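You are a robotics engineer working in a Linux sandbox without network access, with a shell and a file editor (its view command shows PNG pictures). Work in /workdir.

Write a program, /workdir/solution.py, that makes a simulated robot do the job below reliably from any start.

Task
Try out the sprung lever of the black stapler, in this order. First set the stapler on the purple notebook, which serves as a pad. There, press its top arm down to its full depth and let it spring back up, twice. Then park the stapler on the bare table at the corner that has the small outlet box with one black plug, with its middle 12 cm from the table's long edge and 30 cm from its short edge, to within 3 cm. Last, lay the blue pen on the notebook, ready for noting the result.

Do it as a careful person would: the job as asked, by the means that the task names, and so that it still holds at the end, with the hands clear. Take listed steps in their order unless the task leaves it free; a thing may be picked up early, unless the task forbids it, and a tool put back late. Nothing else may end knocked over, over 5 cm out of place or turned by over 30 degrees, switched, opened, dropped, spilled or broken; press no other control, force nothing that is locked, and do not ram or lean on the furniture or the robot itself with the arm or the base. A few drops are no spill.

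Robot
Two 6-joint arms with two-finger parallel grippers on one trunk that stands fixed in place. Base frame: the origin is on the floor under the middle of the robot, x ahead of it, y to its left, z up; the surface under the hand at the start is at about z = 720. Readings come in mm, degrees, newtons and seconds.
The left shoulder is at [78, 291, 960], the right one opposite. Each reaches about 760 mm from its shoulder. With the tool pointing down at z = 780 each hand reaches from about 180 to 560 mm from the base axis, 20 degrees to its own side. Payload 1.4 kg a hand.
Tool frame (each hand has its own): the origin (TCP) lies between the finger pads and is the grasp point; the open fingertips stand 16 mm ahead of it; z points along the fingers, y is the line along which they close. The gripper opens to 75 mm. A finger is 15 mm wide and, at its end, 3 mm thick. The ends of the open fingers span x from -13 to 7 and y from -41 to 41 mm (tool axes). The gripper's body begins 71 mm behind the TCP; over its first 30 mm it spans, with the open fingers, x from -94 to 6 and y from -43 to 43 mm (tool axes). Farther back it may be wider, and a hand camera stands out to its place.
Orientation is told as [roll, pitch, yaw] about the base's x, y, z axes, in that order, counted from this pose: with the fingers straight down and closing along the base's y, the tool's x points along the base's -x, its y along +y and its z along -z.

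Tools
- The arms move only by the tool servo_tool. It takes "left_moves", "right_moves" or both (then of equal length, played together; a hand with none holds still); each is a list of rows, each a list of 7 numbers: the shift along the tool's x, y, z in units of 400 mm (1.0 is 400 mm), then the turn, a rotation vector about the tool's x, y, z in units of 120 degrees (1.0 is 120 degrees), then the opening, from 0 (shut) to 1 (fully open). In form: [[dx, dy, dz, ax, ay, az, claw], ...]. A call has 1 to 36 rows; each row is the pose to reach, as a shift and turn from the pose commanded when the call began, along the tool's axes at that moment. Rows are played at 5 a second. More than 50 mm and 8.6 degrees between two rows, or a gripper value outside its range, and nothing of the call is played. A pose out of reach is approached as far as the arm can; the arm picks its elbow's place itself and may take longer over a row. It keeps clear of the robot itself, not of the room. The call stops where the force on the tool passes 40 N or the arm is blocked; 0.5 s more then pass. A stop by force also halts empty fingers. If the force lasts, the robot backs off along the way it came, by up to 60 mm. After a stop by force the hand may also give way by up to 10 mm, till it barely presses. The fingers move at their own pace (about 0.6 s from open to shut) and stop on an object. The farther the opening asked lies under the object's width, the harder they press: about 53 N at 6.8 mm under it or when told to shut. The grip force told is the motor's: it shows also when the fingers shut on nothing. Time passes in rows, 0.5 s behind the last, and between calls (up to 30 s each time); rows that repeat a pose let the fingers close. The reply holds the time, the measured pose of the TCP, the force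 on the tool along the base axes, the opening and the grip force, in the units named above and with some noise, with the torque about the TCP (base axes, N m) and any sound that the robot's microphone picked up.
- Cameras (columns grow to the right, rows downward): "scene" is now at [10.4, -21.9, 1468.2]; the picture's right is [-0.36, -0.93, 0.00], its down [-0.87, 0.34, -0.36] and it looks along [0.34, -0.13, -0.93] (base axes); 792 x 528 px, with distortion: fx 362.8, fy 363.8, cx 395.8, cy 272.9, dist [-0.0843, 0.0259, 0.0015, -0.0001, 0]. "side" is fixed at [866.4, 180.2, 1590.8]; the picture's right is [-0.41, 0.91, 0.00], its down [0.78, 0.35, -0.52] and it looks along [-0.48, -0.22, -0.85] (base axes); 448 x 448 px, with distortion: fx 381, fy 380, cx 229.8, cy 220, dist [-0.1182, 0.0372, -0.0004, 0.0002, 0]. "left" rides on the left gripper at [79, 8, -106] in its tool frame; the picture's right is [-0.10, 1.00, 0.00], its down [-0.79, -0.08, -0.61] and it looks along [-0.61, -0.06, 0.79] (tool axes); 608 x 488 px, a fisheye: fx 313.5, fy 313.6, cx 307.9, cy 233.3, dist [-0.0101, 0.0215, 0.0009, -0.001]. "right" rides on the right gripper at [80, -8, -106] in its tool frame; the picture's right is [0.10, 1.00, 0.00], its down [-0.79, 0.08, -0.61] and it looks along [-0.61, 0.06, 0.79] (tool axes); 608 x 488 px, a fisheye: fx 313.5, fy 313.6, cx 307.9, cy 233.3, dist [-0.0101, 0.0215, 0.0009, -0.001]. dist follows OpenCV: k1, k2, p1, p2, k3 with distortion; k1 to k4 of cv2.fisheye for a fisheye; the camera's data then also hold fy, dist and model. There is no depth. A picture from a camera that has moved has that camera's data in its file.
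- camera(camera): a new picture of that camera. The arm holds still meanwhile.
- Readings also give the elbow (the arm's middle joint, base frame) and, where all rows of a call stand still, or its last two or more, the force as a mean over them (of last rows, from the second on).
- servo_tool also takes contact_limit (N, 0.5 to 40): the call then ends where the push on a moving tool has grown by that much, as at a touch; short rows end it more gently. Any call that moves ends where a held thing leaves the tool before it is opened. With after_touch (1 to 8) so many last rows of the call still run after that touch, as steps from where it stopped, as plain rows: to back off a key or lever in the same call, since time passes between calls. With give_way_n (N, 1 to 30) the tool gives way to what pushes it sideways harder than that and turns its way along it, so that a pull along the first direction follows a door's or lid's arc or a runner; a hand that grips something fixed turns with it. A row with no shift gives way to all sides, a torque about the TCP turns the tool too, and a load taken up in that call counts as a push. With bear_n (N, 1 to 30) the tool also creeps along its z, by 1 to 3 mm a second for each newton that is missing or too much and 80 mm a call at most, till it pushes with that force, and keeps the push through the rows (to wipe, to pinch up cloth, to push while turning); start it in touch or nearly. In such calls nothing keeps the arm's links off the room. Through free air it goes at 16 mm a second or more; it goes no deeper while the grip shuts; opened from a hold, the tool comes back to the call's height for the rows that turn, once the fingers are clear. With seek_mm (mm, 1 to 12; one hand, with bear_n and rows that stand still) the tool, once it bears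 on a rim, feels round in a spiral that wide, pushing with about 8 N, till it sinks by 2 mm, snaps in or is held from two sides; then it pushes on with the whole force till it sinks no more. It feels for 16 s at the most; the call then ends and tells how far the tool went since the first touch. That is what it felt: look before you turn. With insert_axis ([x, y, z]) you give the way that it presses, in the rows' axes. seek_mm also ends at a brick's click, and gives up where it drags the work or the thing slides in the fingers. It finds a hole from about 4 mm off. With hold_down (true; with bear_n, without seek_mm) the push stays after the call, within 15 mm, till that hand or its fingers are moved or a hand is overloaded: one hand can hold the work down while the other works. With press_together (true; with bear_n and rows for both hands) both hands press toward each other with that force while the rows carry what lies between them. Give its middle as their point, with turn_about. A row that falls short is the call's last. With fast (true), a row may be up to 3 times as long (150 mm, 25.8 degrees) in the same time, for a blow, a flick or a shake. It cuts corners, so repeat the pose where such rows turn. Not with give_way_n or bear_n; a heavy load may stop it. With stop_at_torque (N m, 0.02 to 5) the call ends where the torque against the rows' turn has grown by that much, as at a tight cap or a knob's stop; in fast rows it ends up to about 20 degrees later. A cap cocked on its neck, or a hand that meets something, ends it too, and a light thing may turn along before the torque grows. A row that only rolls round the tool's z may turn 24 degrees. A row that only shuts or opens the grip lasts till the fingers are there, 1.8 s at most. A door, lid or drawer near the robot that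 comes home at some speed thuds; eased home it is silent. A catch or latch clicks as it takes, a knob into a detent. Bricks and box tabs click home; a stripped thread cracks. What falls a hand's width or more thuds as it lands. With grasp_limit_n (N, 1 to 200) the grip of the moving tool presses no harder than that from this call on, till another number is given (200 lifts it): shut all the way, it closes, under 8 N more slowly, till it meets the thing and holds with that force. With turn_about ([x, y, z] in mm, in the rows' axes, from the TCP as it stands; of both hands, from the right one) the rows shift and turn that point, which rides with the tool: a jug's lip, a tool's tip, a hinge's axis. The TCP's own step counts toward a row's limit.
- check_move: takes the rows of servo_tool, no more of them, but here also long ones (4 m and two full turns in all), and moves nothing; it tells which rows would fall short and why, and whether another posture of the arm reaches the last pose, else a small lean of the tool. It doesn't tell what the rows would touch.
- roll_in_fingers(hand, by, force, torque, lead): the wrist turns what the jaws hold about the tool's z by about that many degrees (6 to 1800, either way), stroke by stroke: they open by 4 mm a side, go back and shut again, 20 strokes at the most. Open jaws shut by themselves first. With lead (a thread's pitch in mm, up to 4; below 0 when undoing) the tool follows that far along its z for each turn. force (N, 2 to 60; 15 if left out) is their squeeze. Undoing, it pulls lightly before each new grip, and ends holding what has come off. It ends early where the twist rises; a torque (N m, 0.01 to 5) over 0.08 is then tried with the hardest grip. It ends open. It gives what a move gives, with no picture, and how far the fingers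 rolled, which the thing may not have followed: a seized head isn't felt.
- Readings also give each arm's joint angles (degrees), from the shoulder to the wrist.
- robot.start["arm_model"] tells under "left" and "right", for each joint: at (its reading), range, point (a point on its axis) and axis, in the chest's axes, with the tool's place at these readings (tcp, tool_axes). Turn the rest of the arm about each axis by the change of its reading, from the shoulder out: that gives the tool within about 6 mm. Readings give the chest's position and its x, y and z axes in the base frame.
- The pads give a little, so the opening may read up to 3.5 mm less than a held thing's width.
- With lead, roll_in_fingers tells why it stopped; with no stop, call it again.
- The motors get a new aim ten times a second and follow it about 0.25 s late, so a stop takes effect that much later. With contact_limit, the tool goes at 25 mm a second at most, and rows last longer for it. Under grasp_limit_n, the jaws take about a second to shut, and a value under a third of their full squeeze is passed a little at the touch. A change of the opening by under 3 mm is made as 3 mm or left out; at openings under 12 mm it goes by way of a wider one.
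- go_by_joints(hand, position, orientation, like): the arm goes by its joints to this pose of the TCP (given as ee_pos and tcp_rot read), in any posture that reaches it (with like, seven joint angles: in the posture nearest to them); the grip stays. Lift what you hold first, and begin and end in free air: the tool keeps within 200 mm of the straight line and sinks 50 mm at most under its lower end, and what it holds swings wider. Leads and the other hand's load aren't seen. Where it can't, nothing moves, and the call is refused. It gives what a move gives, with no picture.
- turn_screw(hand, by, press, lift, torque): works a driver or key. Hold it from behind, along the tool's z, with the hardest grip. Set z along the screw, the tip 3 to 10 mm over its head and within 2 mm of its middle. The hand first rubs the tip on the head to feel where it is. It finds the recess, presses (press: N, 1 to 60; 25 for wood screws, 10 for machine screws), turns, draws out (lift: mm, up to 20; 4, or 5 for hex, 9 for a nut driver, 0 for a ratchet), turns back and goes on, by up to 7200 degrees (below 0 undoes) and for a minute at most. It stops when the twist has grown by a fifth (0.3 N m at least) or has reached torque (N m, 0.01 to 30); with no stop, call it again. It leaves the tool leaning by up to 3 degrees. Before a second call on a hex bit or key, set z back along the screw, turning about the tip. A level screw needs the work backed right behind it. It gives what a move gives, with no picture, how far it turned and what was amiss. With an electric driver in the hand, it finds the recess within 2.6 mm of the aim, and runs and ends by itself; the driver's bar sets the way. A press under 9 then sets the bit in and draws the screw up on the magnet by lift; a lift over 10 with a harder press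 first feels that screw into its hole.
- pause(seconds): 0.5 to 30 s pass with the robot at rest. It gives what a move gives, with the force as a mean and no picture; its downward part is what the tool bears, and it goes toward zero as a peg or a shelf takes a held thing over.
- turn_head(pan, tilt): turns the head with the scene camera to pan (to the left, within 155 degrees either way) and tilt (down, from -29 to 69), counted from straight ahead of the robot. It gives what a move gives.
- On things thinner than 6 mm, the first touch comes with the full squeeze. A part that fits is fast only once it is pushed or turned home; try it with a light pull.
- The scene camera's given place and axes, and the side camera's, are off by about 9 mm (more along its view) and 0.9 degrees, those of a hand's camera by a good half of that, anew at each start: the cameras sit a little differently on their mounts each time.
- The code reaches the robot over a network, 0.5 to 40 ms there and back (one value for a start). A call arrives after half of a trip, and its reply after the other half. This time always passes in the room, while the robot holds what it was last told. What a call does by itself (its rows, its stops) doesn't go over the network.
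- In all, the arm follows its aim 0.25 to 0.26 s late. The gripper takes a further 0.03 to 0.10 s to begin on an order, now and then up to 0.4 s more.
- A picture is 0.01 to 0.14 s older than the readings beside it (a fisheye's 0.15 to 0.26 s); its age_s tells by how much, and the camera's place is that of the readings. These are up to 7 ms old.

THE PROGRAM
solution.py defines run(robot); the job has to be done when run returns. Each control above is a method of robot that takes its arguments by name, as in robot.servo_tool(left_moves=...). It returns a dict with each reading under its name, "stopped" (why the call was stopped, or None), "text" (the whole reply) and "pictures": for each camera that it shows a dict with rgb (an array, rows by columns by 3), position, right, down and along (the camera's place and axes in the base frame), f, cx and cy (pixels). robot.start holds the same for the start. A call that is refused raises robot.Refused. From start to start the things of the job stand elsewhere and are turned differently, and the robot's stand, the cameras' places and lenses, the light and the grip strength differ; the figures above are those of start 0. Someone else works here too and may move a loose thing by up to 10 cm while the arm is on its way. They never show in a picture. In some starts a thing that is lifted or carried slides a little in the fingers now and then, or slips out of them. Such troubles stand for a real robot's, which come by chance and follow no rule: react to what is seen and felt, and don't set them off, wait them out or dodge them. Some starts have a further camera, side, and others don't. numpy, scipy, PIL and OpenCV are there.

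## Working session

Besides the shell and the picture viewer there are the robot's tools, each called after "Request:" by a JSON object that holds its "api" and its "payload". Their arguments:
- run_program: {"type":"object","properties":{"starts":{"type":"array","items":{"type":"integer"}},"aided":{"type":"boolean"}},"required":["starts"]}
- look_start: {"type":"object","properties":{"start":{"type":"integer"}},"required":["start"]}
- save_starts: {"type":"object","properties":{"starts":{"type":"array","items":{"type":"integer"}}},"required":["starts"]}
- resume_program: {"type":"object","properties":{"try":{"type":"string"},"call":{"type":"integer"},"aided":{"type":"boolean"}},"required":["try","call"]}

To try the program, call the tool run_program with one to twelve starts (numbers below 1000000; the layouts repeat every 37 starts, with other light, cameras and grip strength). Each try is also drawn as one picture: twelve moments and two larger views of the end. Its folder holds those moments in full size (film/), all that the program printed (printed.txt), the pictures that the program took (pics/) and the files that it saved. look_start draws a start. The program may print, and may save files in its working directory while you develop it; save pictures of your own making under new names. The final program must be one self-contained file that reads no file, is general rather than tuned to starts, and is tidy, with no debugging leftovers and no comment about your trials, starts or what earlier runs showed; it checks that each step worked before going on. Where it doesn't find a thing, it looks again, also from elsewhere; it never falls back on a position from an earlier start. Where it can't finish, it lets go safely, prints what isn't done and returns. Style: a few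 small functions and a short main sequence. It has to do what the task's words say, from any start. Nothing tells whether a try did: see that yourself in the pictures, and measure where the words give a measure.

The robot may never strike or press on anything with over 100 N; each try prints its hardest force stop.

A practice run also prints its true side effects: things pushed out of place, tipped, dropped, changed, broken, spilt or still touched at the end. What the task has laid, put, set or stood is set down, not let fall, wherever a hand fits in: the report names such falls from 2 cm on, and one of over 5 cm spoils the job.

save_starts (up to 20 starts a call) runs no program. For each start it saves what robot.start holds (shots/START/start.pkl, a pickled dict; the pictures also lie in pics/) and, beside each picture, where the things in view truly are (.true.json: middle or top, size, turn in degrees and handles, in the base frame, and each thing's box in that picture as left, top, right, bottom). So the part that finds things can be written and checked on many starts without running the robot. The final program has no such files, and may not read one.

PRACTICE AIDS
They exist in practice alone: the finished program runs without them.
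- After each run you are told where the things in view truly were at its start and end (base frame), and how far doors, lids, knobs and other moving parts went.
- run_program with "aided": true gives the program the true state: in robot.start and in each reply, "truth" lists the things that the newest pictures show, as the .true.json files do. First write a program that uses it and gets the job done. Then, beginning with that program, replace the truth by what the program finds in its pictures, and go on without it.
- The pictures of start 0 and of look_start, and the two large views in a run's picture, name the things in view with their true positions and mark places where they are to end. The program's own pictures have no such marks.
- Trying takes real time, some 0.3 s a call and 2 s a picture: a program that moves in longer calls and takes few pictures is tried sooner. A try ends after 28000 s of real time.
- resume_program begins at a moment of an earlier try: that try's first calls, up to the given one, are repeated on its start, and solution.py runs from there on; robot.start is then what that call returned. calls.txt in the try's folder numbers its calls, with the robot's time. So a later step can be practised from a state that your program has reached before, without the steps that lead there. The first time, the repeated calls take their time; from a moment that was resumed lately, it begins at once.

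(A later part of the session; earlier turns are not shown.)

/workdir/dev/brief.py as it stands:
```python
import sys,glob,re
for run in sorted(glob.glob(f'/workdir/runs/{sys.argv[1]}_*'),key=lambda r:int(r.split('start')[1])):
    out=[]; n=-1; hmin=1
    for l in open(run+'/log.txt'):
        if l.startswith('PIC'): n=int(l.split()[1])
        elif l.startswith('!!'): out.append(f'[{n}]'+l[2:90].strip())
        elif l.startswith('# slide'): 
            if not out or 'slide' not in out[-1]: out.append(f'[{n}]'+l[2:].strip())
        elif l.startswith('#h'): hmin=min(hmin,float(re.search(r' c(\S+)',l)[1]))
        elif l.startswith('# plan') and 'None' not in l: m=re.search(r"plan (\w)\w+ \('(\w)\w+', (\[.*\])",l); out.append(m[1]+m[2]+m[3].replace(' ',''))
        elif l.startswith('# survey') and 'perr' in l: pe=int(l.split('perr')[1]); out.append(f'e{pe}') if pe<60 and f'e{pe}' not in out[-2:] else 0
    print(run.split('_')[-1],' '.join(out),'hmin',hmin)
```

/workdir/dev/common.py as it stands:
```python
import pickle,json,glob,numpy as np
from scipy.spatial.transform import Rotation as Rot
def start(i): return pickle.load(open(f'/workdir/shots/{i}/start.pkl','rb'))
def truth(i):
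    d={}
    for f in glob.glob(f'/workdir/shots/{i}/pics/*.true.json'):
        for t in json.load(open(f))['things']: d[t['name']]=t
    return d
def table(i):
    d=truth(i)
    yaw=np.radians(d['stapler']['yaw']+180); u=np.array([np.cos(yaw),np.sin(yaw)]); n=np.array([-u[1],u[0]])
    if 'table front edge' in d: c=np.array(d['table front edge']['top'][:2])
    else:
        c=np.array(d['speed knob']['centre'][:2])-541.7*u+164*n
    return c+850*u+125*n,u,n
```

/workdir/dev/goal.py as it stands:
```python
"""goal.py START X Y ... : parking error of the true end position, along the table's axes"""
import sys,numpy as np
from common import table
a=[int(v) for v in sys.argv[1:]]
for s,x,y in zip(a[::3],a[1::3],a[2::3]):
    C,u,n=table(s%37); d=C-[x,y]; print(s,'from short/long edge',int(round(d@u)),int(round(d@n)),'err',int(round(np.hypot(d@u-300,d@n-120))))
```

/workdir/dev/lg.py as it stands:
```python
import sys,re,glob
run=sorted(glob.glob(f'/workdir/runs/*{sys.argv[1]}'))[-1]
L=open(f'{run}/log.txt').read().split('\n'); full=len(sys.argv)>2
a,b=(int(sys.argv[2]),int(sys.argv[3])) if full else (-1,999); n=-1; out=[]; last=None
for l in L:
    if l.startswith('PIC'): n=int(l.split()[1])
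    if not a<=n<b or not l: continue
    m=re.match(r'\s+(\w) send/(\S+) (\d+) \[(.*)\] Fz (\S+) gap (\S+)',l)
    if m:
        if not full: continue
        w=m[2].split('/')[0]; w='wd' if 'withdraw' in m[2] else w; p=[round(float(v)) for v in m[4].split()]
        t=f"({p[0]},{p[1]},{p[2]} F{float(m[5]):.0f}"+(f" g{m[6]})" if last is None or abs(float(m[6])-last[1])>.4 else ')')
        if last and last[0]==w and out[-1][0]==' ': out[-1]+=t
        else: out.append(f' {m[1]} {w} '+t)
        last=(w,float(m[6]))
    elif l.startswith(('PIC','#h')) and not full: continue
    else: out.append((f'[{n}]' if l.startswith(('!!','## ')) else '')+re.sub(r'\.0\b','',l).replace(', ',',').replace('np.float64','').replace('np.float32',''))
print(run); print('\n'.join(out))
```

Request:
{"api": "run_program", "payload": {"starts": [5,7,8,12,13,14,15,41]}}

```text
start 5: the program ran to its end; ended at 510 s after 364 calls; force stops 0; side effects: none; picture: runs/018_start5/film.png
truly, at the start (base frame, mm): stapler middle [499.0, -53.0, 736.0], turned -135.0 degrees; notebook middle [260.0, -278.0, 726.0], turned -47.0 degrees; stapler arm middle [498.0, -54.0, 761.0], turned to -0.0 degrees (shut 0.0, open 9.0); table front edge top [95.0, -392.0, 720.0], turned -135.0 degrees; pen middle [569.0, 196.0, 725.0], turned -80.0 degrees; test probe middle [420.0, -293.0, 726.0], turned -135.0 degrees; printed wheel middle [509.0, -229.0, 760.0], turned to 0.0 degrees (shut 0.0, open 360.0); motor test rig middle [560.0, -178.0, 751.0], turned -135.0 degrees; USB cable middle [519.0, -347.0, 735.0]; USB plug middle [601.0, -244.0, 752.0], turned -141.0 degrees; speed knob middle [595.0, -125.0, 752.0], turned to 0.0 degrees (shut 0.0, open 270.0); long link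 middle [302.0, -472.0, 728.0], turned -127.0 degrees; red meter lead middle [371.0, -463.0, 726.0]; black meter lead middle [622.0, -212.0, 732.0]; meter dial middle [562.0, -414.0, 755.0], turned to 0.0 degrees (shut 0.0, open 270.0); wire connector middle [672.0, -361.0, 881.0], turned -147.0 degrees
truly, at the end (base frame, mm): stapler middle [485.0, 8.0, 736.0], turned -129.0 degrees; notebook middle [270.0, -313.0, 726.0], turned -50.0 degrees; stapler arm middle [484.0, 7.0, 761.0], turned to -0.0 degrees (shut 0.0, open 9.0); table front edge top [95.0, -392.0, 720.0], turned -135.0 degrees; pen middle [238.0, -346.0, 739.0], turned -83.0 degrees; long link middle [302.0, -472.0, 728.0], turned -127.0 degrees; red meter lead middle [371.0, -463.0, 726.0]; insulated screwdriver middle [149.0, -549.0, 726.0], turned 135.0 degrees; short link middle [175.0, -587.0, 728.0], turned -155.0 degrees; space bar middle [429.0, -598.0, 739.0], slid to -0.0 (shut 0.0, open 2.0); laptop middle [423.0, -636.0, 729.0], turned -142.0 degrees; enter key middle [338.0, -713.0, 739.0], slid to -0.0 (shut 0.0, open 2.0); laptop lid middle [514.0, -756.0, 847.0], turned to 112.1 degrees (shut 0.0, open 130.0); test probe middle [420.0, -293.0, 726.0], turned -135.0 degrees; meter dial middle [562.0, -414.0, 755.0], turned to 0.0 degrees (shut 0.0, open 270.0); circuit board middle [57.0, -679.0, 726.0], turned -130.0 degrees
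truly, parts that move: stapler arm turns from 0 (shut) to 9 (open) degrees: -0 at the start, -0 to 9 on the way, -0 at the end; printed wheel turns from 0 (shut) to 360 (open) degrees: 0 at the start, 0 to 0 on the way, 0 at the end; speed knob turns from 0 (shut) to 270 (open) degrees: 0 at the start, 0 to 0 on the way, 0 at the end; meter dial turns from 0 (shut) to 270 (open) degrees: 0 at the start, 0 to 0 on the way, 0 at the end; space bar slides from 0 (shut) to 2 (open) mm: -0 at the start, -0 to -0 on the way, -0 at the end; enter key slides from 0 (shut) to 2 (open) mm: -0 at the start, -0 to -0 on the way, -0 at the end; laptop lid turns from 0 (shut) to 130 (open) degrees: 112.1 at the start, 112.1 to 112.1 on the way, 112.1 at the end; test button slides from 0 (shut) to 2 (open) mm: -0 at the start, -0 to -0 on the way, -0 at the end
Trouble with the step 'press the stapler twice': the stapler has moved
Trouble with the step 'park the stapler': it slipped out of the fingers
Trouble with the step 'lay the pen on the notebook': the pen is not where it was expected
Done.

start 7: the program ran to its end; ended at 398 s after 296 calls; force stops 0; side effects: none; picture: runs/018_start7/film.png
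truly, at the start (base frame, mm): stapler middle [558.0, -59.0, 736.0], turned -135.0 degrees; notebook middle [304.0, -314.0, 726.0], turned -49.0 degrees; stapler arm middle [557.0, -60.0, 761.0], turned to -0.0 degrees (shut 0.0, open 9.0); table front edge top [131.0, -428.0, 720.0], turned -135.0 degrees; pen middle [623.0, 97.0, 725.0], turned 115.0 degrees; test probe middle [456.0, -328.0, 726.0], turned -135.0 degrees; printed wheel middle [545.0, -264.0, 760.0], turned to 0.0 degrees (shut 0.0, open 360.0); motor test rig middle [595.0, -214.0, 751.0], turned -135.0 degrees; USB cable middle [554.0, -383.0, 735.0]; long link middle [337.0, -507.0, 728.0], turned -127.0 degrees; speed knob middle [630.0, -160.0, 752.0], turned to 0.0 degrees (shut 0.0, open 270.0); red meter lead middle [406.0, -498.0, 726.0]; USB plug middle [637.0, -279.0, 752.0], turned -141.0 degrees; direction switch middle [646.0, -187.0, 756.0], turned to -0.0 degrees (shut -25.0, open 25.0); black meter lead middle [657.0, -247.0, 732.0]; meter dial middle [597.0, -450.0, 755.0], turned to 0.0 degrees (shut 0.0, open 270.0)
truly, at the end (base frame, mm): stapler middle [514.0, -35.0, 736.0], turned -129.0 degrees; notebook middle [304.0, -314.0, 726.0], turned -49.0 degrees; stapler arm middle [513.0, -36.0, 761.0], turned to -0.0 degrees (shut 0.0, open 9.0); table front edge top [131.0, -428.0, 720.0], turned -135.0 degrees; pen middle [315.0, -313.0, 738.0], turned 109.0 degrees; long link middle [337.0, -507.0, 728.0], turned -127.0 degrees; insulated screwdriver middle [185.0, -584.0, 726.0], turned 135.0 degrees; red meter lead middle [406.0, -498.0, 726.0]; short link middle [210.0, -622.0, 728.0], turned -155.0 degrees; space bar middle [464.0, -633.0, 739.0], slid to -0.0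 (shut 0.0, open 2.0); laptop middle [458.0, -672.0, 729.0], turned -142.0 degrees; enter key middle [373.0, -748.0, 739.0], slid to -0.0 (shut 0.0, open 2.0); test probe middle [456.0, -328.0, 726.0], turned -135.0 degrees; circuit board middle [92.0, -714.0, 726.0], turned -130.0 degrees; USB cable middle [554.0, -383.0, 735.0]; meter dial middle [597.0, -450.0, 755.0], turned to 0.0 degrees (shut 0.0, open 270.0)
truly, parts that move: stapler arm turns from 0 (shut) to 9 (open) degrees: -0 at the start, -0 to 9 on the way, -0 at the end; printed wheel turns from 0 (shut) to 360 (open) degrees: 0 at the start, 0 to 0 on the way, 0 at the end; speed knob turns from 0 (shut) to 270 (open) degrees: 0 at the start, 0 to 0 on the way, 0 at the end; direction switch turns from -25 (shut) to 25 (open) degrees: -0 at the start, -0 to -0 on the way, -0 at the end; meter dial turns from 0 (shut) to 270 (open) degrees: 0 at the start, 0 to 0 on the way, 0 at the end; space bar slides from 0 (shut) to 2 (open) mm: -0 at the start, -0 to -0 on the way, -0 at the end; enter key slides from 0 (shut) to 2 (open) mm: -0 at the start, -0 to -0 on the way, -0 at the end; test button slides from 0 (shut) to 2 (open) mm: -0 at the start, -0 to -0 on the way, -0 at the end
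Trouble with the step 'lay the pen on the notebook': the pen is not where it was expected
Done.

start 8: the program ran to its end; ended at 317 s after 234 calls; force stops 0; side effects: none; picture: runs/018_start8/film.png
truly, at the start (base frame, mm): stapler middle [499.0, 2.0, 736.0], turned -135.0 degrees; notebook middle [278.0, -180.0, 726.0], turned 60.0 degrees; stapler arm middle [498.0, 1.0, 761.0], turned to -0.0 degrees (shut 0.0, open 9.0); table front edge top [95.0, -392.0, 720.0], turned -135.0 degrees; pen middle [638.0, 134.0, 725.0], turned 39.0 degrees; printed wheel middle [509.0, -229.0, 760.0], turned to 0.0 degrees (shut 0.0, open 360.0); test probe middle [420.0, -293.0, 726.0], turned -135.0 degrees; motor test rig middle [560.0, -178.0, 751.0], turned -135.0 degrees; speed knob middle [595.0, -125.0, 752.0], turned to 0.0 degrees (shut 0.0, open 270.0); USB plug middle [601.0, -244.0, 752.0], turned -141.0 degrees; USB cable middle [519.0, -347.0, 735.0]; black meter lead middle [622.0, -212.0, 732.0]; long link middle [302.0, -472.0, 728.0], turned -127.0 degrees; red meter lead middle [371.0, -463.0, 726.0]; breadboard middle [672.0, -226.0, 730.0], turned -141.0 degrees; meter dial middle [562.0, -414.0, 755.0], turned to 0.0 degrees (shut 0.0, open 270.0)
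truly, at the end (base frame, mm): stapler middle [478.0, -3.0, 736.0], turned -132.0 degrees; notebook middle [278.0, -181.0, 726.0], turned 60.0 degrees; stapler arm middle [478.0, -4.0, 761.0], turned to -0.0 degrees (shut 0.0, open 9.0); table front edge top [95.0, -392.0, 720.0], turned -135.0 degrees; pen middle [284.0, -163.0, 737.0], turned -62.0 degrees; long link middle [302.0, -472.0, 728.0], turned -127.0 degrees; red meter lead middle [371.0, -463.0, 726.0]; insulated screwdriver middle [149.0, -549.0, 726.0], turned 135.0 degrees; short link middle [175.0, -587.0, 728.0], turned -155.0 degrees; space bar middle [429.0, -598.0, 739.0], slid to -0.0 (shut 0.0, open 2.0); laptop middle [423.0, -636.0, 729.0], turned -142.0 degrees; enter key middle [338.0, -713.0, 739.0], slid to -0.0 (shut 0.0, open 2.0); laptop lid middle [514.0, -756.0, 847.0], turned to 112.1 degrees (shut 0.0, open 130.0); test probe middle [420.0, -293.0, 726.0], turned -135.0 degrees; circuit board middle [57.0, -679.0, 726.0], turned -130.0 degrees; meter dial middle [562.0, -414.0, 755.0], turned to 0.0 degrees (shut 0.0, open 270.0)
truly, parts that move: stapler arm turns from 0 (shut) to 9 (open) degrees: -0 at the start, -0 to 9 on the way, -0 at the end; printed wheel turns from 0 (shut) to 360 (open) degrees: 0 at the start, 0 to 0 on the way, 0 at the end; speed knob turns from 0 (shut) to 270 (open) degrees: 0 at the start, 0 to 0 on the way, 0 at the end; meter dial turns from 0 (shut) to 270 (open) degrees: 0 at the start, 0 to 0 on the way, 0 at the end; space bar slides from 0 (shut) to 2 (open) mm: -0 at the start, -0 to -0 on the way, -0 at the end; enter key slides from 0 (shut) to 2 (open) mm: -0 at the start, -0 to -0 on the way, -0 at the end; laptop lid turns from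 0 (shut) to 130 (open) degrees: 112.1 at the start, 112.1 to 112.1 on the way, 112.1 at the end; direction switch turns from -25 (shut) to 25 (open) degrees: -0 at the start, -0 to -0 on the way, -0 at the end
Done.

start 12: the program ran to its end; ended at 387 s after 275 calls; force stops 0; side effects: none; picture: runs/018_start12/film.png
truly, at the start (base frame, mm): stapler middle [424.0, -41.0, 736.0], turned -135.0 degrees; notebook middle [325.0, -252.0, 726.0], turned 33.0 degrees; stapler arm middle [423.0, -42.0, 761.0], turned to -0.0 degrees (shut 0.0, open 9.0); table front edge top [131.0, -428.0, 720.0], turned -135.0 degrees; pen middle [564.0, 66.0, 725.0], turned -46.0 degrees; printed wheel middle [545.0, -264.0, 760.0], turned to 0.0 degrees (shut 0.0, open 360.0); test probe middle [456.0, -328.0, 726.0], turned -135.0 degrees; motor test rig middle [595.0, -214.0, 751.0], turned -135.0 degrees; speed knob middle [630.0, -160.0, 752.0], turned to 0.0 degrees (shut 0.0, open 270.0); USB cable middle [554.0, -383.0, 735.0]; USB plug middle [637.0, -279.0, 752.0], turned -141.0 degrees; black meter lead middle [657.0, -247.0, 732.0]; long link middle [337.0, -507.0, 728.0], turned -127.0 degrees; red meter lead middle [406.0, -498.0, 726.0]; meter dial middle [597.0, -450.0, 755.0], turned to 0.0 degrees (shut 0.0, open 270.0); wire connector middle [707.0, -396.0, 881.0], turned -147.0 degrees
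truly, at the end (base frame, mm): stapler middle [511.0, -40.0, 736.0], turned -47.0 degrees; notebook middle [325.0, -253.0, 726.0], turned 33.0 degrees; stapler arm middle [512.0, -41.0, 761.0], turned to -0.0 degrees (shut 0.0, open 9.0); table front edge top [131.0, -428.0, 720.0], turned -135.0 degrees; pen middle [338.0, -242.0, 738.0], turned -58.0 degrees; long link middle [337.0, -507.0, 728.0], turned -127.0 degrees; insulated screwdriver middle [185.0, -584.0, 726.0], turned 135.0 degrees; short link middle [210.0, -622.0, 728.0], turned -155.0 degrees; red meter lead middle [406.0, -498.0, 726.0]; space bar middle [464.0, -633.0, 739.0], slid to -0.0 (shut 0.0, open 2.0); laptop middle [458.0, -672.0, 729.0], turned -142.0 degrees; enter key middle [373.0, -748.0, 739.0], slid to -0.0 (shut 0.0, open 2.0); test probe middle [456.0, -328.0, 726.0], turned -135.0 degrees; circuit board middle [92.0, -714.0, 726.0], turned -130.0 degrees; laptop lid middle [550.0, -791.0, 847.0], turned to 112.1 degrees (shut 0.0, open 130.0); meter dial middle [597.0, -450.0, 755.0], turned to 0.0 degrees (shut 0.0, open 270.0)
truly, parts that move: stapler arm turns from 0 (shut) to 9 (open) degrees: -0 at the start, -0 to 9 on the way, -0 at the end; printed wheel turns from 0 (shut) to 360 (open) degrees: 0 at the start, 0 to 0 on the way, 0 at the end; speed knob turns from 0 (shut) to 270 (open) degrees: 0 at the start, 0 to 0 on the way, 0 at the end; meter dial turns from 0 (shut) to 270 (open) degrees: 0 at the start, 0 to 0 on the way, 0 at the end; space bar slides from 0 (shut) to 2 (open) mm: -0 at the start, -0 to -0 on the way, -0 at the end; enter key slides from 0 (shut) to 2 (open) mm: -0 at the start, -0 to -0 on the way, -0 at the end; laptop lid turns from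 0 (shut) to 130 (open) degrees: 112.1 at the start, 112.1 to 112.1 on the way, 112.1 at the end; direction switch turns from -25 (shut) to 25 (open) degrees: -0 at the start, -0 to -0 on the way, -0 at the end
Trouble with the step 'set the stapler on the notebook': the stapler has moved
Done.

start 13: the program ran to its end; ended at 332 s after 239 calls; force stops 0; side effects: none; picture: runs/018_start13/film.png
truly, at the start (base frame, mm): stapler middle [576.0, -114.0, 736.0], turned -135.0 degrees; notebook middle [303.0, -264.0, 726.0], turned -133.0 degrees; stapler arm middle [575.0, -115.0, 761.0], turned to -0.0 degrees (shut 0.0, open 9.0); table front edge top [131.0, -428.0, 720.0], turned -135.0 degrees; pen middle [683.0, 157.0, 725.0], turned -38.0 degrees; printed wheel middle [545.0, -264.0, 760.0], turned to 0.0 degrees (shut 0.0, open 360.0); test probe middle [456.0, -328.0, 726.0], turned -135.0 degrees; USB cable middle [554.0, -383.0, 735.0]; motor test rig middle [595.0, -214.0, 751.0], turned -135.0 degrees; USB plug middle [637.0, -279.0, 752.0], turned -141.0 degrees; speed knob middle [630.0, -160.0, 752.0], turned to 0.0 degrees (shut 0.0, open 270.0); red meter lead middle [406.0, -498.0, 726.0]; long link middle [337.0, -507.0, 728.0], turned -127.0 degrees; meter dial middle [597.0, -450.0, 755.0], turned to 0.0 degrees (shut 0.0, open 270.0); black meter lead middle [657.0, -247.0, 732.0]; wire connector middle [707.0, -396.0, 881.0], turned -147.0 degrees
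truly, at the end (base frame, mm): stapler middle [509.0, -34.0, 736.0], turned 120.0 degrees; notebook middle [304.0, -264.0, 726.0], turned -133.0 degrees; stapler arm middle [508.0, -33.0, 761.0], turned to -0.0 degrees (shut 0.0, open 9.0); table front edge top [131.0, -428.0, 720.0], turned -135.0 degrees; pen middle [309.0, -268.0, 738.0], turned -61.0 degrees; long link middle [337.0, -507.0, 728.0], turned -127.0 degrees; insulated screwdriver middle [185.0, -584.0, 726.0], turned 135.0 degrees; red meter lead middle [406.0, -498.0, 726.0]; short link middle [210.0, -622.0, 728.0], turned -155.0 degrees; space bar middle [464.0, -633.0, 739.0], slid to -0.0 (shut 0.0, open 2.0); laptop middle [458.0, -672.0, 729.0], turned -142.0 degrees; enter key middle [373.0, -748.0, 739.0], slid to -0.0 (shut 0.0, open 2.0); test probe middle [456.0, -328.0, 726.0], turned -135.0 degrees; circuit board middle [92.0, -714.0, 726.0], turned -130.0 degrees; USB cable middle [554.0, -383.0, 735.0]; meter dial middle [597.0, -450.0, 755.0], turned to 0.0 degrees (shut 0.0, open 270.0)
truly, parts that move: stapler arm turns from 0 (shut) to 9 (open) degrees: -0 at the start, -0 to 9 on the way, -0 at the end; printed wheel turns from 0 (shut) to 360 (open) degrees: 0 at the start, 0 to 0 on the way, 0 at the end; speed knob turns from 0 (shut) to 270 (open) degrees: 0 at the start, 0 to 0 on the way, 0 at the end; meter dial turns from 0 (shut) to 270 (open) degrees: 0 at the start, 0 to 0 on the way, 0 at the end; space bar slides from 0 (shut) to 2 (open) mm: -0 at the start, -0 to -0 on the way, -0 at the end; enter key slides from 0 (shut) to 2 (open) mm: -0 at the start, -0 to -0 on the way, -0 at the end; laptop lid turns from 0 (shut) to 130 (open) degrees: 112.1 at the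 start, 112.1 to 112.1 on the way, 112.1 at the end; direction switch turns from -25 (shut) to 25 (open) degrees: -0 at the start, -0 to -0 on the way, -0 at the end
Done.

start 14: the program ran to its end; ended at 366 s after 271 calls; force stops 0; side effects: none; picture: runs/018_start14/film.png
truly, at the start (base frame, mm): stapler middle [498.0, -21.0, 736.0], turned -135.0 degrees; notebook middle [310.0, -141.0, 726.0], turned 141.0 degrees; stapler arm middle [497.0, -22.0, 761.0], turned to -0.0 degrees (shut 0.0, open 9.0); table front edge top [131.0, -357.0, 720.0], turned -135.0 degrees; pen middle [579.0, 185.0, 725.0], turned 128.0 degrees; test probe middle [456.0, -257.0, 726.0], turned -135.0 degrees; printed wheel middle [545.0, -194.0, 760.0], turned to 0.0 degrees (shut 0.0, open 360.0); long link middle [337.0, -436.0, 728.0], turned -127.0 degrees; motor test rig middle [595.0, -143.0, 751.0], turned -135.0 degrees; USB cable middle [554.0, -312.0, 735.0]; red meter lead middle [406.0, -428.0, 726.0]; speed knob middle [630.0, -90.0, 752.0], turned to 0.0 degrees (shut 0.0, open 270.0); USB plug middle [637.0, -209.0, 752.0], turned -141.0 degrees; direction switch middle [646.0, -116.0, 756.0], turned to -0.0 degrees (shut -25.0, open 25.0); black meter lead middle [657.0, -176.0, 732.0]; meter dial middle [597.0, -379.0, 755.0], turned to 0.0 degrees (shut 0.0, open 270.0)
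truly, at the end (base frame, mm): stapler middle [514.0, 40.0, 736.0], turned -89.0 degrees; notebook middle [311.0, -141.0, 726.0], turned 141.0 degrees; stapler arm middle [514.0, 38.0, 761.0], turned to -0.0 degrees (shut 0.0, open 9.0); table front edge top [131.0, -357.0, 720.0], turned -135.0 degrees; pen middle [318.0, -142.0, 739.0], turned 80.0 degrees; short link middle [210.0, -551.0, 728.0], turned -155.0 degrees; insulated screwdriver middle [185.0, -514.0, 726.0], turned 135.0 degrees; long link middle [337.0, -436.0, 728.0], turned -127.0 degrees; enter key middle [373.0, -678.0, 739.0], slid to -0.0 (shut 0.0, open 2.0); red meter lead middle [406.0, -428.0, 726.0]; space bar middle [464.0, -562.0, 739.0], slid to -0.0 (shut 0.0, open 2.0); laptop middle [458.0, -601.0, 729.0], turned -142.0 degrees; circuit board middle [92.0, -643.0, 726.0], turned -130.0 degrees; laptop lid middle [550.0, -721.0, 847.0], turned to 112.1 degrees (shut 0.0, open 130.0); cross screwdriver middle [141.0, -750.0, 735.0], turned -131.0 degrees; solder dispenser middle [219.0, -806.0, 729.0], turned 145.0 degrees
truly, parts that move: stapler arm turns from 0 (shut) to 9 (open) degrees: -0 at the start, -0 to 9 on the way, -0 at the end; printed wheel turns from 0 (shut) to 360 (open) degrees: 0 at the start, 0 to 0 on the way, 0 at the end; speed knob turns from 0 (shut) to 270 (open) degrees: 0 at the start, 0 to 0 on the way, 0 at the end; direction switch turns from -25 (shut) to 25 (open) degrees: -0 at the start, -0 to -0 on the way, -0 at the end; meter dial turns from 0 (shut) to 270 (open) degrees: 0 at the start, 0 to 0 on the way, 0 at the end; enter key slides from 0 (shut) to 2 (open) mm: -0 at the start, -0 to -0 on the way, -0 at the end; space bar slides from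 0 (shut) to 2 (open) mm: -0 at the start, -0 to -0 on the way, -0 at the end; laptop lid turns from 0 (shut) to 130 (open) degrees: 112.1 at the start, 112.1 to 112.1 on the way, 112.1 at the end
Done.

start 15: the program ran to its end; ended at 331 s after 245 calls; force stops 0; side effects: none; picture: runs/018_start15/film.png
truly, at the start (base frame, mm): stapler middle [422.0, 66.0, 736.0], turned -135.0 degrees; notebook middle [306.0, -124.0, 726.0], turned 133.0 degrees; stapler arm middle [421.0, 65.0, 761.0], turned to -0.0 degrees (shut 0.0, open 9.0); table front edge top [166.0, -322.0, 720.0], turned -135.0 degrees; pen middle [665.0, 185.0, 725.0], turned 42.0 degrees; test probe middle [491.0, -222.0, 726.0], turned -135.0 degrees; printed wheel middle [580.0, -158.0, 760.0], turned to 0.0 degrees (shut 0.0, open 360.0); long link middle [373.0, -401.0, 728.0], turned -127.0 degrees; motor test rig middle [631.0, -107.0, 751.0], turned -135.0 degrees
truly, at the end (base frame, mm): stapler middle [541.0, 70.0, 736.0], turned -48.0 degrees; notebook middle [307.0, -123.0, 726.0], turned 133.0 degrees; stapler arm middle [542.0, 69.0, 761.0], turned to -0.0 degrees (shut 0.0, open 9.0); table front edge top [166.0, -322.0, 720.0], turned -135.0 degrees; pen middle [320.0, -98.0, 738.0], turned -108.0 degrees; short link middle [246.0, -516.0, 728.0], turned -155.0 degrees; insulated screwdriver middle [220.0, -478.0, 726.0], turned 135.0 degrees; enter key middle [409.0, -642.0, 739.0], slid to -0.0 (shut 0.0, open 2.0); circuit board middle [127.0, -608.0, 726.0], turned -130.0 degrees; long link middle [373.0, -401.0, 728.0], turned -127.0 degrees; cross screwdriver middle [177.0, -714.0, 735.0], turned -131.0 degrees; space bar middle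 [500.0, -527.0, 739.0], slid to -0.0 (shut 0.0, open 2.0); laptop middle [493.0, -565.0, 729.0], turned -142.0 degrees; red meter lead middle [442.0, -392.0, 726.0]; solder dispenser middle [255.0, -770.0, 729.0], turned 145.0 degrees; laptop lid middle [585.0, -685.0, 847.0], turned to 112.1 degrees (shut 0.0, open 130.0)
truly, parts that move: stapler arm turns from 0 (shut) to 9 (open) degrees: -0 at the start, -0 to 9 on the way, -0 at the end; printed wheel turns from 0 (shut) to 360 (open) degrees: 0 at the start, 0 to 0 on the way, 0 at the end; enter key slides from 0 (shut) to 2 (open) mm: -0 at the start, -0 to -0 on the way, -0 at the end; space bar slides from 0 (shut) to 2 (open) mm: -0 at the start, -0 to -0 on the way, -0 at the end; laptop lid turns from 0 (shut) to 130 (open) degrees: 112.1 at the start, 112.1 to 112.1 on the way, 112.1 at the end; speed knob turns from 0 (shut) to 270 (open) degrees: 0 at the start, 0 to 0 on the way, 0 at the end; direction switch turns from -25 (shut) to 25 (open) degrees: -0 at the start, -0 to -0 on the way, -0 at the end; test button slides from 0 (shut) to 2 (open) mm: -0 at the start, -0 to -0 on the way, -0 at the end
Done.

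start 41: the program ran to its end; ended at 342 s after 251 calls; force stops 0; side effects: none; picture: runs/018_start41/film.png
truly, at the start (base frame, mm): stapler middle [576.0, -131.0, 736.0], turned -135.0 degrees; notebook middle [286.0, -187.0, 726.0], turned -44.0 degrees; stapler arm middle [575.0, -132.0, 761.0], turned to -0.0 degrees (shut 0.0, open 9.0); table front edge top [166.0, -392.0, 720.0], turned -135.0 degrees; pen middle [677.0, 204.0, 725.0], turned -43.0 degrees; test probe middle [491.0, -293.0, 726.0], turned -135.0 degrees; printed wheel middle [580.0, -229.0, 760.0], turned to 0.0 degrees (shut 0.0, open 360.0); long link middle [373.0, -472.0, 728.0], turned -127.0 degrees; red meter lead middle [442.0, -463.0, 726.0]; motor test rig middle [631.0, -178.0, 751.0], turned -135.0 degrees; USB cable middle [590.0, -347.0, 735.0]; speed knob middle [665.0, -125.0, 752.0], turned to 0.0 degrees (shut 0.0, open 270.0); insulated screwdriver middle [220.0, -549.0, 726.0], turned 135.0 degrees
truly, at the end (base frame, mm): stapler middle [556.0, 9.0, 736.0], turned -132.0 degrees; notebook middle [288.0, -188.0, 726.0], turned -45.0 degrees; stapler arm middle [555.0, 8.0, 761.0], turned to -0.0 degrees (shut 0.0, open 9.0); table front edge top [166.0, -392.0, 720.0], turned -135.0 degrees; pen middle [305.0, -187.0, 738.0], turned -107.0 degrees; insulated screwdriver middle [220.0, -549.0, 726.0], turned 135.0 degrees; short link middle [246.0, -587.0, 728.0], turned -155.0 degrees; long link middle [373.0, -472.0, 728.0], turned -127.0 degrees; red meter lead middle [442.0, -463.0, 726.0]; enter key middle [409.0, -713.0, 739.0], slid to -0.0 (shut 0.0, open 2.0); space bar middle [500.0, -598.0, 739.0], slid to -0.0 (shut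 0.0, open 2.0); circuit board middle [127.0, -679.0, 726.0], turned -130.0 degrees; laptop middle [493.0, -636.0, 729.0], turned -142.0 degrees; cross screwdriver middle [177.0, -785.0, 735.0], turned -131.0 degrees; laptop lid middle [585.0, -756.0, 847.0], turned to 112.1 degrees (shut 0.0, open 130.0); test probe middle [491.0, -293.0, 726.0], turned -135.0 degrees
truly, parts that move: stapler arm turns from 0 (shut) to 9 (open) degrees: -0 at the start, -0 to 9 on the way, -0 at the end; printed wheel turns from 0 (shut) to 360 (open) degrees: 0 at the start, 0 to 0 on the way, 0 at the end; speed knob turns from 0 (shut) to 270 (open) degrees: 0 at the start, 0 to 0 on the way, 0 at the end; enter key slides from 0 (shut) to 2 (open) mm: -0 at the start, -0 to -0 on the way, -0 at the end; space bar slides from 0 (shut) to 2 (open) mm: -0 at the start, -0 to -0 on the way, -0 at the end; laptop lid turns from 0 (shut) to 130 (open) degrees: 112.1 at the start, 112.1 to 112.1 on the way, 112.1 at the end; test button slides from 0 (shut) to 2 (open) mm: -0 at the start, -0 to -0 on the way, -0 at the end; direction switch turns from -25 (shut) to 25 (open) degrees: -0 at the start, -0 to -0 on the way, -0 at the end
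Trouble with the step 'set the stapler on the notebook': the stapler is not where it was expected
Done.
```

```bash
cd /workdir/dev; python3 brief.py 018 | cut -c1-420; python3 goal.py 5 485 8 7 514 -35 8 478 -3 12 511 -40 13 509 -34 14 514 40 15 541 70 41 556 9; python3 lg.py 018_start5 | grep -v "^# fit" | cut -c1-200
```

```text
start5 sr[0,25,0,8] [24]next_look the stapler has moved sr[0,25,0,8] e18 sr[0,31,0,-5] [55]slide [ -0.3   0.2 -20. ] [55]send it slipped out of the fingers e26 sr[0,25,0,-5] [62]slide [  1.6   1.8 -19. ] e2 pl[12,41,0,0] [67]first_look the pen is not where it was expected e2 pl[12,41,0,-18] hmin 0.47
start7 e52 sr[0,25,0,-5] sr[0,25,0,-5] e13 sr[0,25,0,-5] e2 pl[192,41,0,18] [56]first_look the pen is not where it was expected e2 pl[192,45,0,36] hmin 0.58
start8 e20 sr[180,25,0,-5] sr[0,18,0,-5] e3 pl[-24,31,-7,0] hmin 0.38
start12 sr[180,18,0,-5] [3]next_look the stapler has moved sr[0,18,0,8] sl[180,36,0,8] e22 sl[180,31,0,8] e3 pl[0,36,0,-18] hmin 0.52
start13 sr[180,25,0,8] [15]slide [ 3.4 -1.6 -7.2] sl[180,36,0,8] e3 pl[12,41,0,-18] hmin 0.43
start14 sr[0,25,0,-5] sl[180,31,0,-5] e22 sl[180,25,0,-5] e1 pl[180,31,0,0] hmin 0.55
start15 sr[0,25,0,-5] sl[180,25,0,8] e10 pl[-36,36,0,0] e9 hmin 0.55
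start41 sr[0,31,0,8] [2]first_look the stapler is not where it was expected sr[0,25,0,-5] [8]slide [  3.3   6.  -11.5] sr[0,31,0,-5] e8 pl[12,36,0,-18] hmin 0.47
5 from short/long edge 291 118 err 9
7 from short/long edge 301 118 err 2
8 from short/long edge 304 121 err 4
12 from short/long edge 307 119 err 7
13 from short/long edge 304 114 err 8
14 from short/long edge 298 115 err 5
15 from short/long edge 308 113 err 10
41 from short/long edge 291 117 err 10
/workdir/runs/018_start5
# survey notebook(258,-272,720 y41)[0.77] stapler(507,-47,720 y43)[0.78,0.31] pen(585,212,720 y-82)[0.53,0.2] park [492.8  17.2] bias [0. 0.] [0. 0.] [204. 348.] o1 perr 66
[1]## STEP set the stapler on the notebook presses 0
# plan stapler ('right',[0,25,0,8],'(258,-272,733 y72)',43)
# survey notebook(258,-272,720 y41)[0.65] stapler(250,-267,733 y73)[0.92,0.32] pen(585,212,720 y-82)[0.54,0.2] park [492.8  17.2] bias [-3.6 -9.3] [-3.6 -9.3] [204. 348.] o1 perr 374
[21]## STEP press the stapler twice presses 0
# press left [180,40,0,0]
[24]!! next_look the stapler has moved
# survey notebook(267,-308,720 y38)[0.63] stapler(261,-311,733 y72)[0.89,0.32] pen(585,212,720 y-82)[0.54,0.21] park [492.8  17.2] bias [12.3 15.6] [-3.6 -9.3] [204. 348.] o1 perr 401
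[25]## STEP press the stapler twice presses 1
# press right [0,10,0,0]
# survey notebook(267,-308,720 y38)[0.63] stapler(262,-311,733 y71)[0.9,0.32] pen(585,212,720 y-82)[0.54,0.21] park [492.8  17.2] bias [12.3 15.6] [  8.1 -12.6] [204. 348.] o1 perr 401
[29]## STEP park the stapler presses 2
# plan stapler ('right',[0,25,0,8],'(493,17,720 y48)',43)
# survey notebook(267,-308,720 y38)[0.75] stapler(509,10,720 y49)[0.81,0.31] pen(585,212,720 y-82)[0.53,0.2] park [492.8  17.2] bias [12.3 15.6] [  6.1 -10.8] [204. 348.] o1 perr 18
[49]## STEP park the stapler presses 2
# plan stapler ('right',[0,31,0,-5],'(493,17,720 y48)',32)
# slide [ -0.3   0.2 -20. ]
[55]!! send it slipped out of the fingers
# survey notebook(267,-308,720 y38)[0.75] stapler(519,14,720 y50)[0.8,0.32] pen(585,212,720 y-82)[0.53,0.2] park [492.8  17.2] bias [12.3 15.6] [-1.4 -9.4] [204. 348.] o1 perr 26
[56]## STEP park the stapler presses 2
# plan stapler ('right',[0,25,0,-5],'(493,17,720 y48)',32)
# slide [  1.6   1.8 -19. ]
# slide [  2.4   2.  -19.3]
# slide [  2.1   1.6 -18.6]
# slide [  2.1   2.1 -19.4]
# survey notebook(267,-308,720 y38)[0.75] stapler(494,16,720 y49)[0.81,0.32] pen(585,212,720 y-82)[0.53,0.2] park [492.8  17.2] bias [12.3 15.6] [ -3.1 -10.1] [204. 348.] o1 perr 2
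[66]## STEP lay the pen on the notebook presses 2
# plan pen ('left',[12,41,0,0],'(267,-308,733 y-84)',86)
[67]!! first_look the pen is not where it was expected
# survey notebook(267,-309,720 y38)[0.75] stapler(494,16,720 y49)[0.81,0.31] pen(585,212,720 y-82)[0.54,0.2] park [492.8  17.2] bias [-24.1  -8.6] [ -3.1 -10.1] [204. 348.] o1 perr 2
[68]## STEP lay the pen on the notebook presses 2
# plan pen ('left',[12,41,0,-18],'(267,-309,733 y-84)',86)
# survey notebook(267,-309,720 y38)[0.72] stapler(494,16,720 y49)[0.81,0.32] pen(233,-341,733 y-83)[0.83,0.2] park [492.8  17.2] bias [-24.  -13.1] [ -3.1 -10.1] [204. 348.] o1 perr 2
[73]## STEP None presses 2
```

View /workdir/runs/018_start5/film.png

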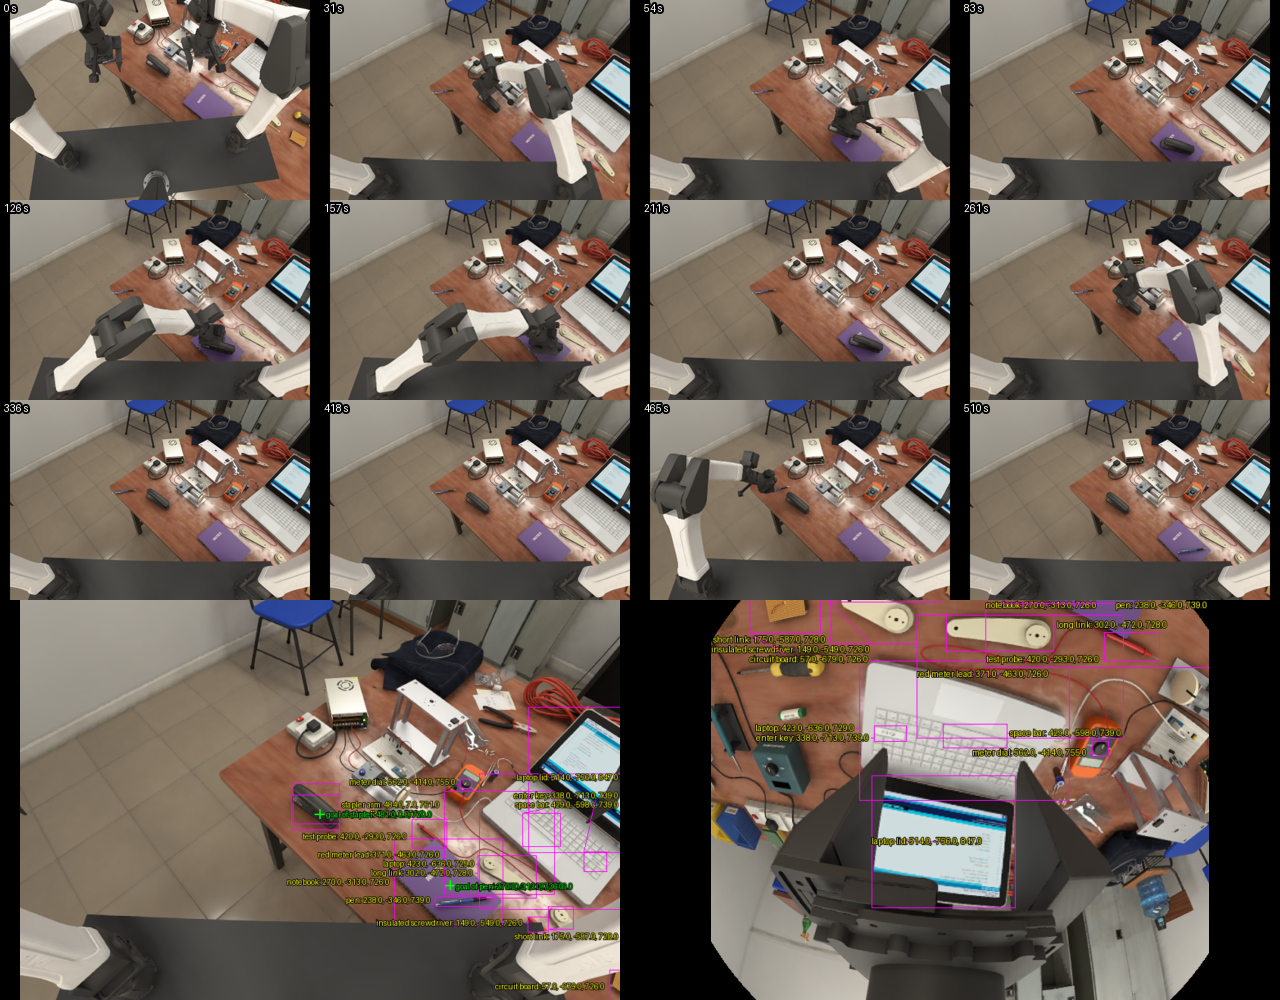

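```bash
cd /workdir/dev; python3 lg.py 018_start5 23 28 | grep -v "^# survey\|PIC" | cut -c1-700; python3 lg.py 018_start5 52 56 | grep -v "^# survey\|PIC"| cut -c1-300;  python3 lg.py 018_start5 59 64 | grep -v "^# survey\|PIC"| cut -c1-300
```

```text
/workdir/runs/018_start5
# fit stapler (262,-251,733 y73)->(258,-250,733 y73) s7638 c0.49 [-4.   1.4 -8.1]
 l move (273,-206,820 F-1 g0.0)(270,-209,822 F0)(270,-209,816 F1)(271,-209,817 F-2)
 l sink (271,-210,816 F-0)(271,-210,815 F1)(271,-210,810 F0)(271,-210,807 F1)(271,-211,806 F1)(271,-211,803 F2)(272,-211,801 F2)(272,-211,801 F3)(273,-212,799 F4)(272,-212,798 F2)(272,-212,796 F4)(272,-212,795 F5)(272,-212,792 F5)(272,-212,791 F4)(272,-212,789 F5)(272,-212,786 F6)(272,-213,786 F8)(272,-213,786 F8)(273,-216,785 F8)(273,-217,785 F9)(274,-218,785 F10)(274,-220,785 F10)(276,-224,784 F10)(276,-225,784 F11)(278,-230,783 F10)(278,-230,783 F12)(279,-231,783 F12)(280,-235,782 F12)(280,-236,782 F14)(282,-241,782 F12)(283,-241,782 F13)(284,-245,781 F13)(284,-246,781 F14)(286,-250,781 F14)(286,-250,780 F14)(287,-255,780 F14)(289,-257,780 F13)
 l move (255,-174,761 F-2)(274,-210,827 F-1)(267,-210,824 F-1)(257,-249,818 F0 g74.9)(260,-252,822 F-1)(256,-246,816 F-1)
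# fit stapler (258,-250,733 y73)->(270,-286,733 y72) s2068 c0.50 [-2.6  2.5 -6.2]
[24]!! next_look the stapler has moved
 l wd (258,-248,850 F-2)(286,528,1005 F-3)
[25]## STEP press the stapler twice presses 1
# press right [0,10,0,0]
 r swing (256,-377,869 F1)
 r move (237,-372,836 F0)
# fit stapler (258,-320,733 y72)->(269,-323,733 y68) s6901 c0.83 [ 0.7 -0.2 -5.7]
# fit stapler (258,-320,733 y-108)->(268,-330,733 y-112) s6706 c0.83 [-2.9  0.7 -4. ]
 r move (270,-324,822 F-0)
# fit stapler (269,-323,733 y68)->(265,-321,733 y68) s12990 c0.89 [-0.6  0.8 -3.8]
 r move (282,-281,819 F1 g0.0)(282,-283,821 F-2)
 r sink (281,-282,816 F0)(281,-283,815 F2)(281,-283,813 F2)(281,-283,810 F2)(282,-282,807 F3)(282,-282,806 F4)(282,-281,803 F4)(282,-281,801 F5)(282,-280,798 F6)(282,-280,796 F6)(282,-280,793 F7)(282,-280,793 F11)(283,-280,793 F14)(283,-280,793 F18)(283,-280,792 F25)(282,-281,791 F27)
 r move (282,-283,809 F-1)(280,-284,824 F-2)(266,-322,822 F-0 g74.9)
/workdir/runs/018_start5
# fit stapler (501,5,720 y47)->(502,5,720 y47) s14645 c0.73 [-1.6  0.1 -1.2]
 r move (502,4,809 F1 g58.5)(497,1,803 F-1)(498,2,805 F-2)
 r sink (498,2,801 F2)(498,2,793 F2)(499,1,786 F2)(498,1,778 F1)(499,1,773 F2)(498,1,766 F1)(498,0,759 F2)
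# fit stapler (502,5,720 y47)->(502,2,720 y47) s23815 c0.76 [-1.4 -0.3  0.6]
 r fingers (498,1,759 F2 g34.9)
#h fit stapler (502,5,720 y47)->(504,1,720 y47) s20256 c0.68 [-1.4 -1.1 -0.3]
 r move (492,-2,781 F-3)(498,0,790 F-3)
#h fit stapler (502,4,751 y47)->(504,-2,751 y48) s18300 c0.63 [ -3.4  -1.  -20.3]
# slide [ -0.3   0.2 -20. ]
[55]!! send it slipped out of the fingers
 r move (500,2,820 F-2 g0.0)
 r wd (497,0,839 F-2)(285,-525,1005 F2 g75.0)
/workdir/runs/018_start5
# fit stapler (510,8,720 y48)->(509,8,720 y48) s14481 c0.74 [-1.7  0.5 -0.9]
 r move (506,3,805 F-1 g59.0)
 r sink (504,3,797 F1)(504,3,789 F1)(505,4,784 F2)(505,4,777 F1)(505,4,770 F2)(506,5,763 F1)(505,4,755 F2)
# fit stapler (509,8,720 y48)->(510,7,720 y48) s23115 c0.72 [-1.1  0.1  0.6]
 r fingers (504,5,754 F2 g34.3)
#h fit stapler (509,8,720 y48)->(511,5,720 y48) s18549 c0.62 [-1.4 -1.4 -0.4]
 r move (499,1,779 F-4 g35.2)(504,4,784 F-3)
#h fit stapler (509,7,750 y48)->(512,6,750 y48) s16995 c0.65 [ -1.9   0.7 -19.6]
# slide [  1.6   1.8 -19. ]
 r move (503,5,802 F-4)
 r carry (491,5,808 F-4)
#h fit stapler (497,7,774 y48)->(500,6,774 y49) s17129 c0.66 [ -1.7   1.3 -20.1]
# slide [  2.4   2.  -19.3]
 r carry (474,6,802 F-2)
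```

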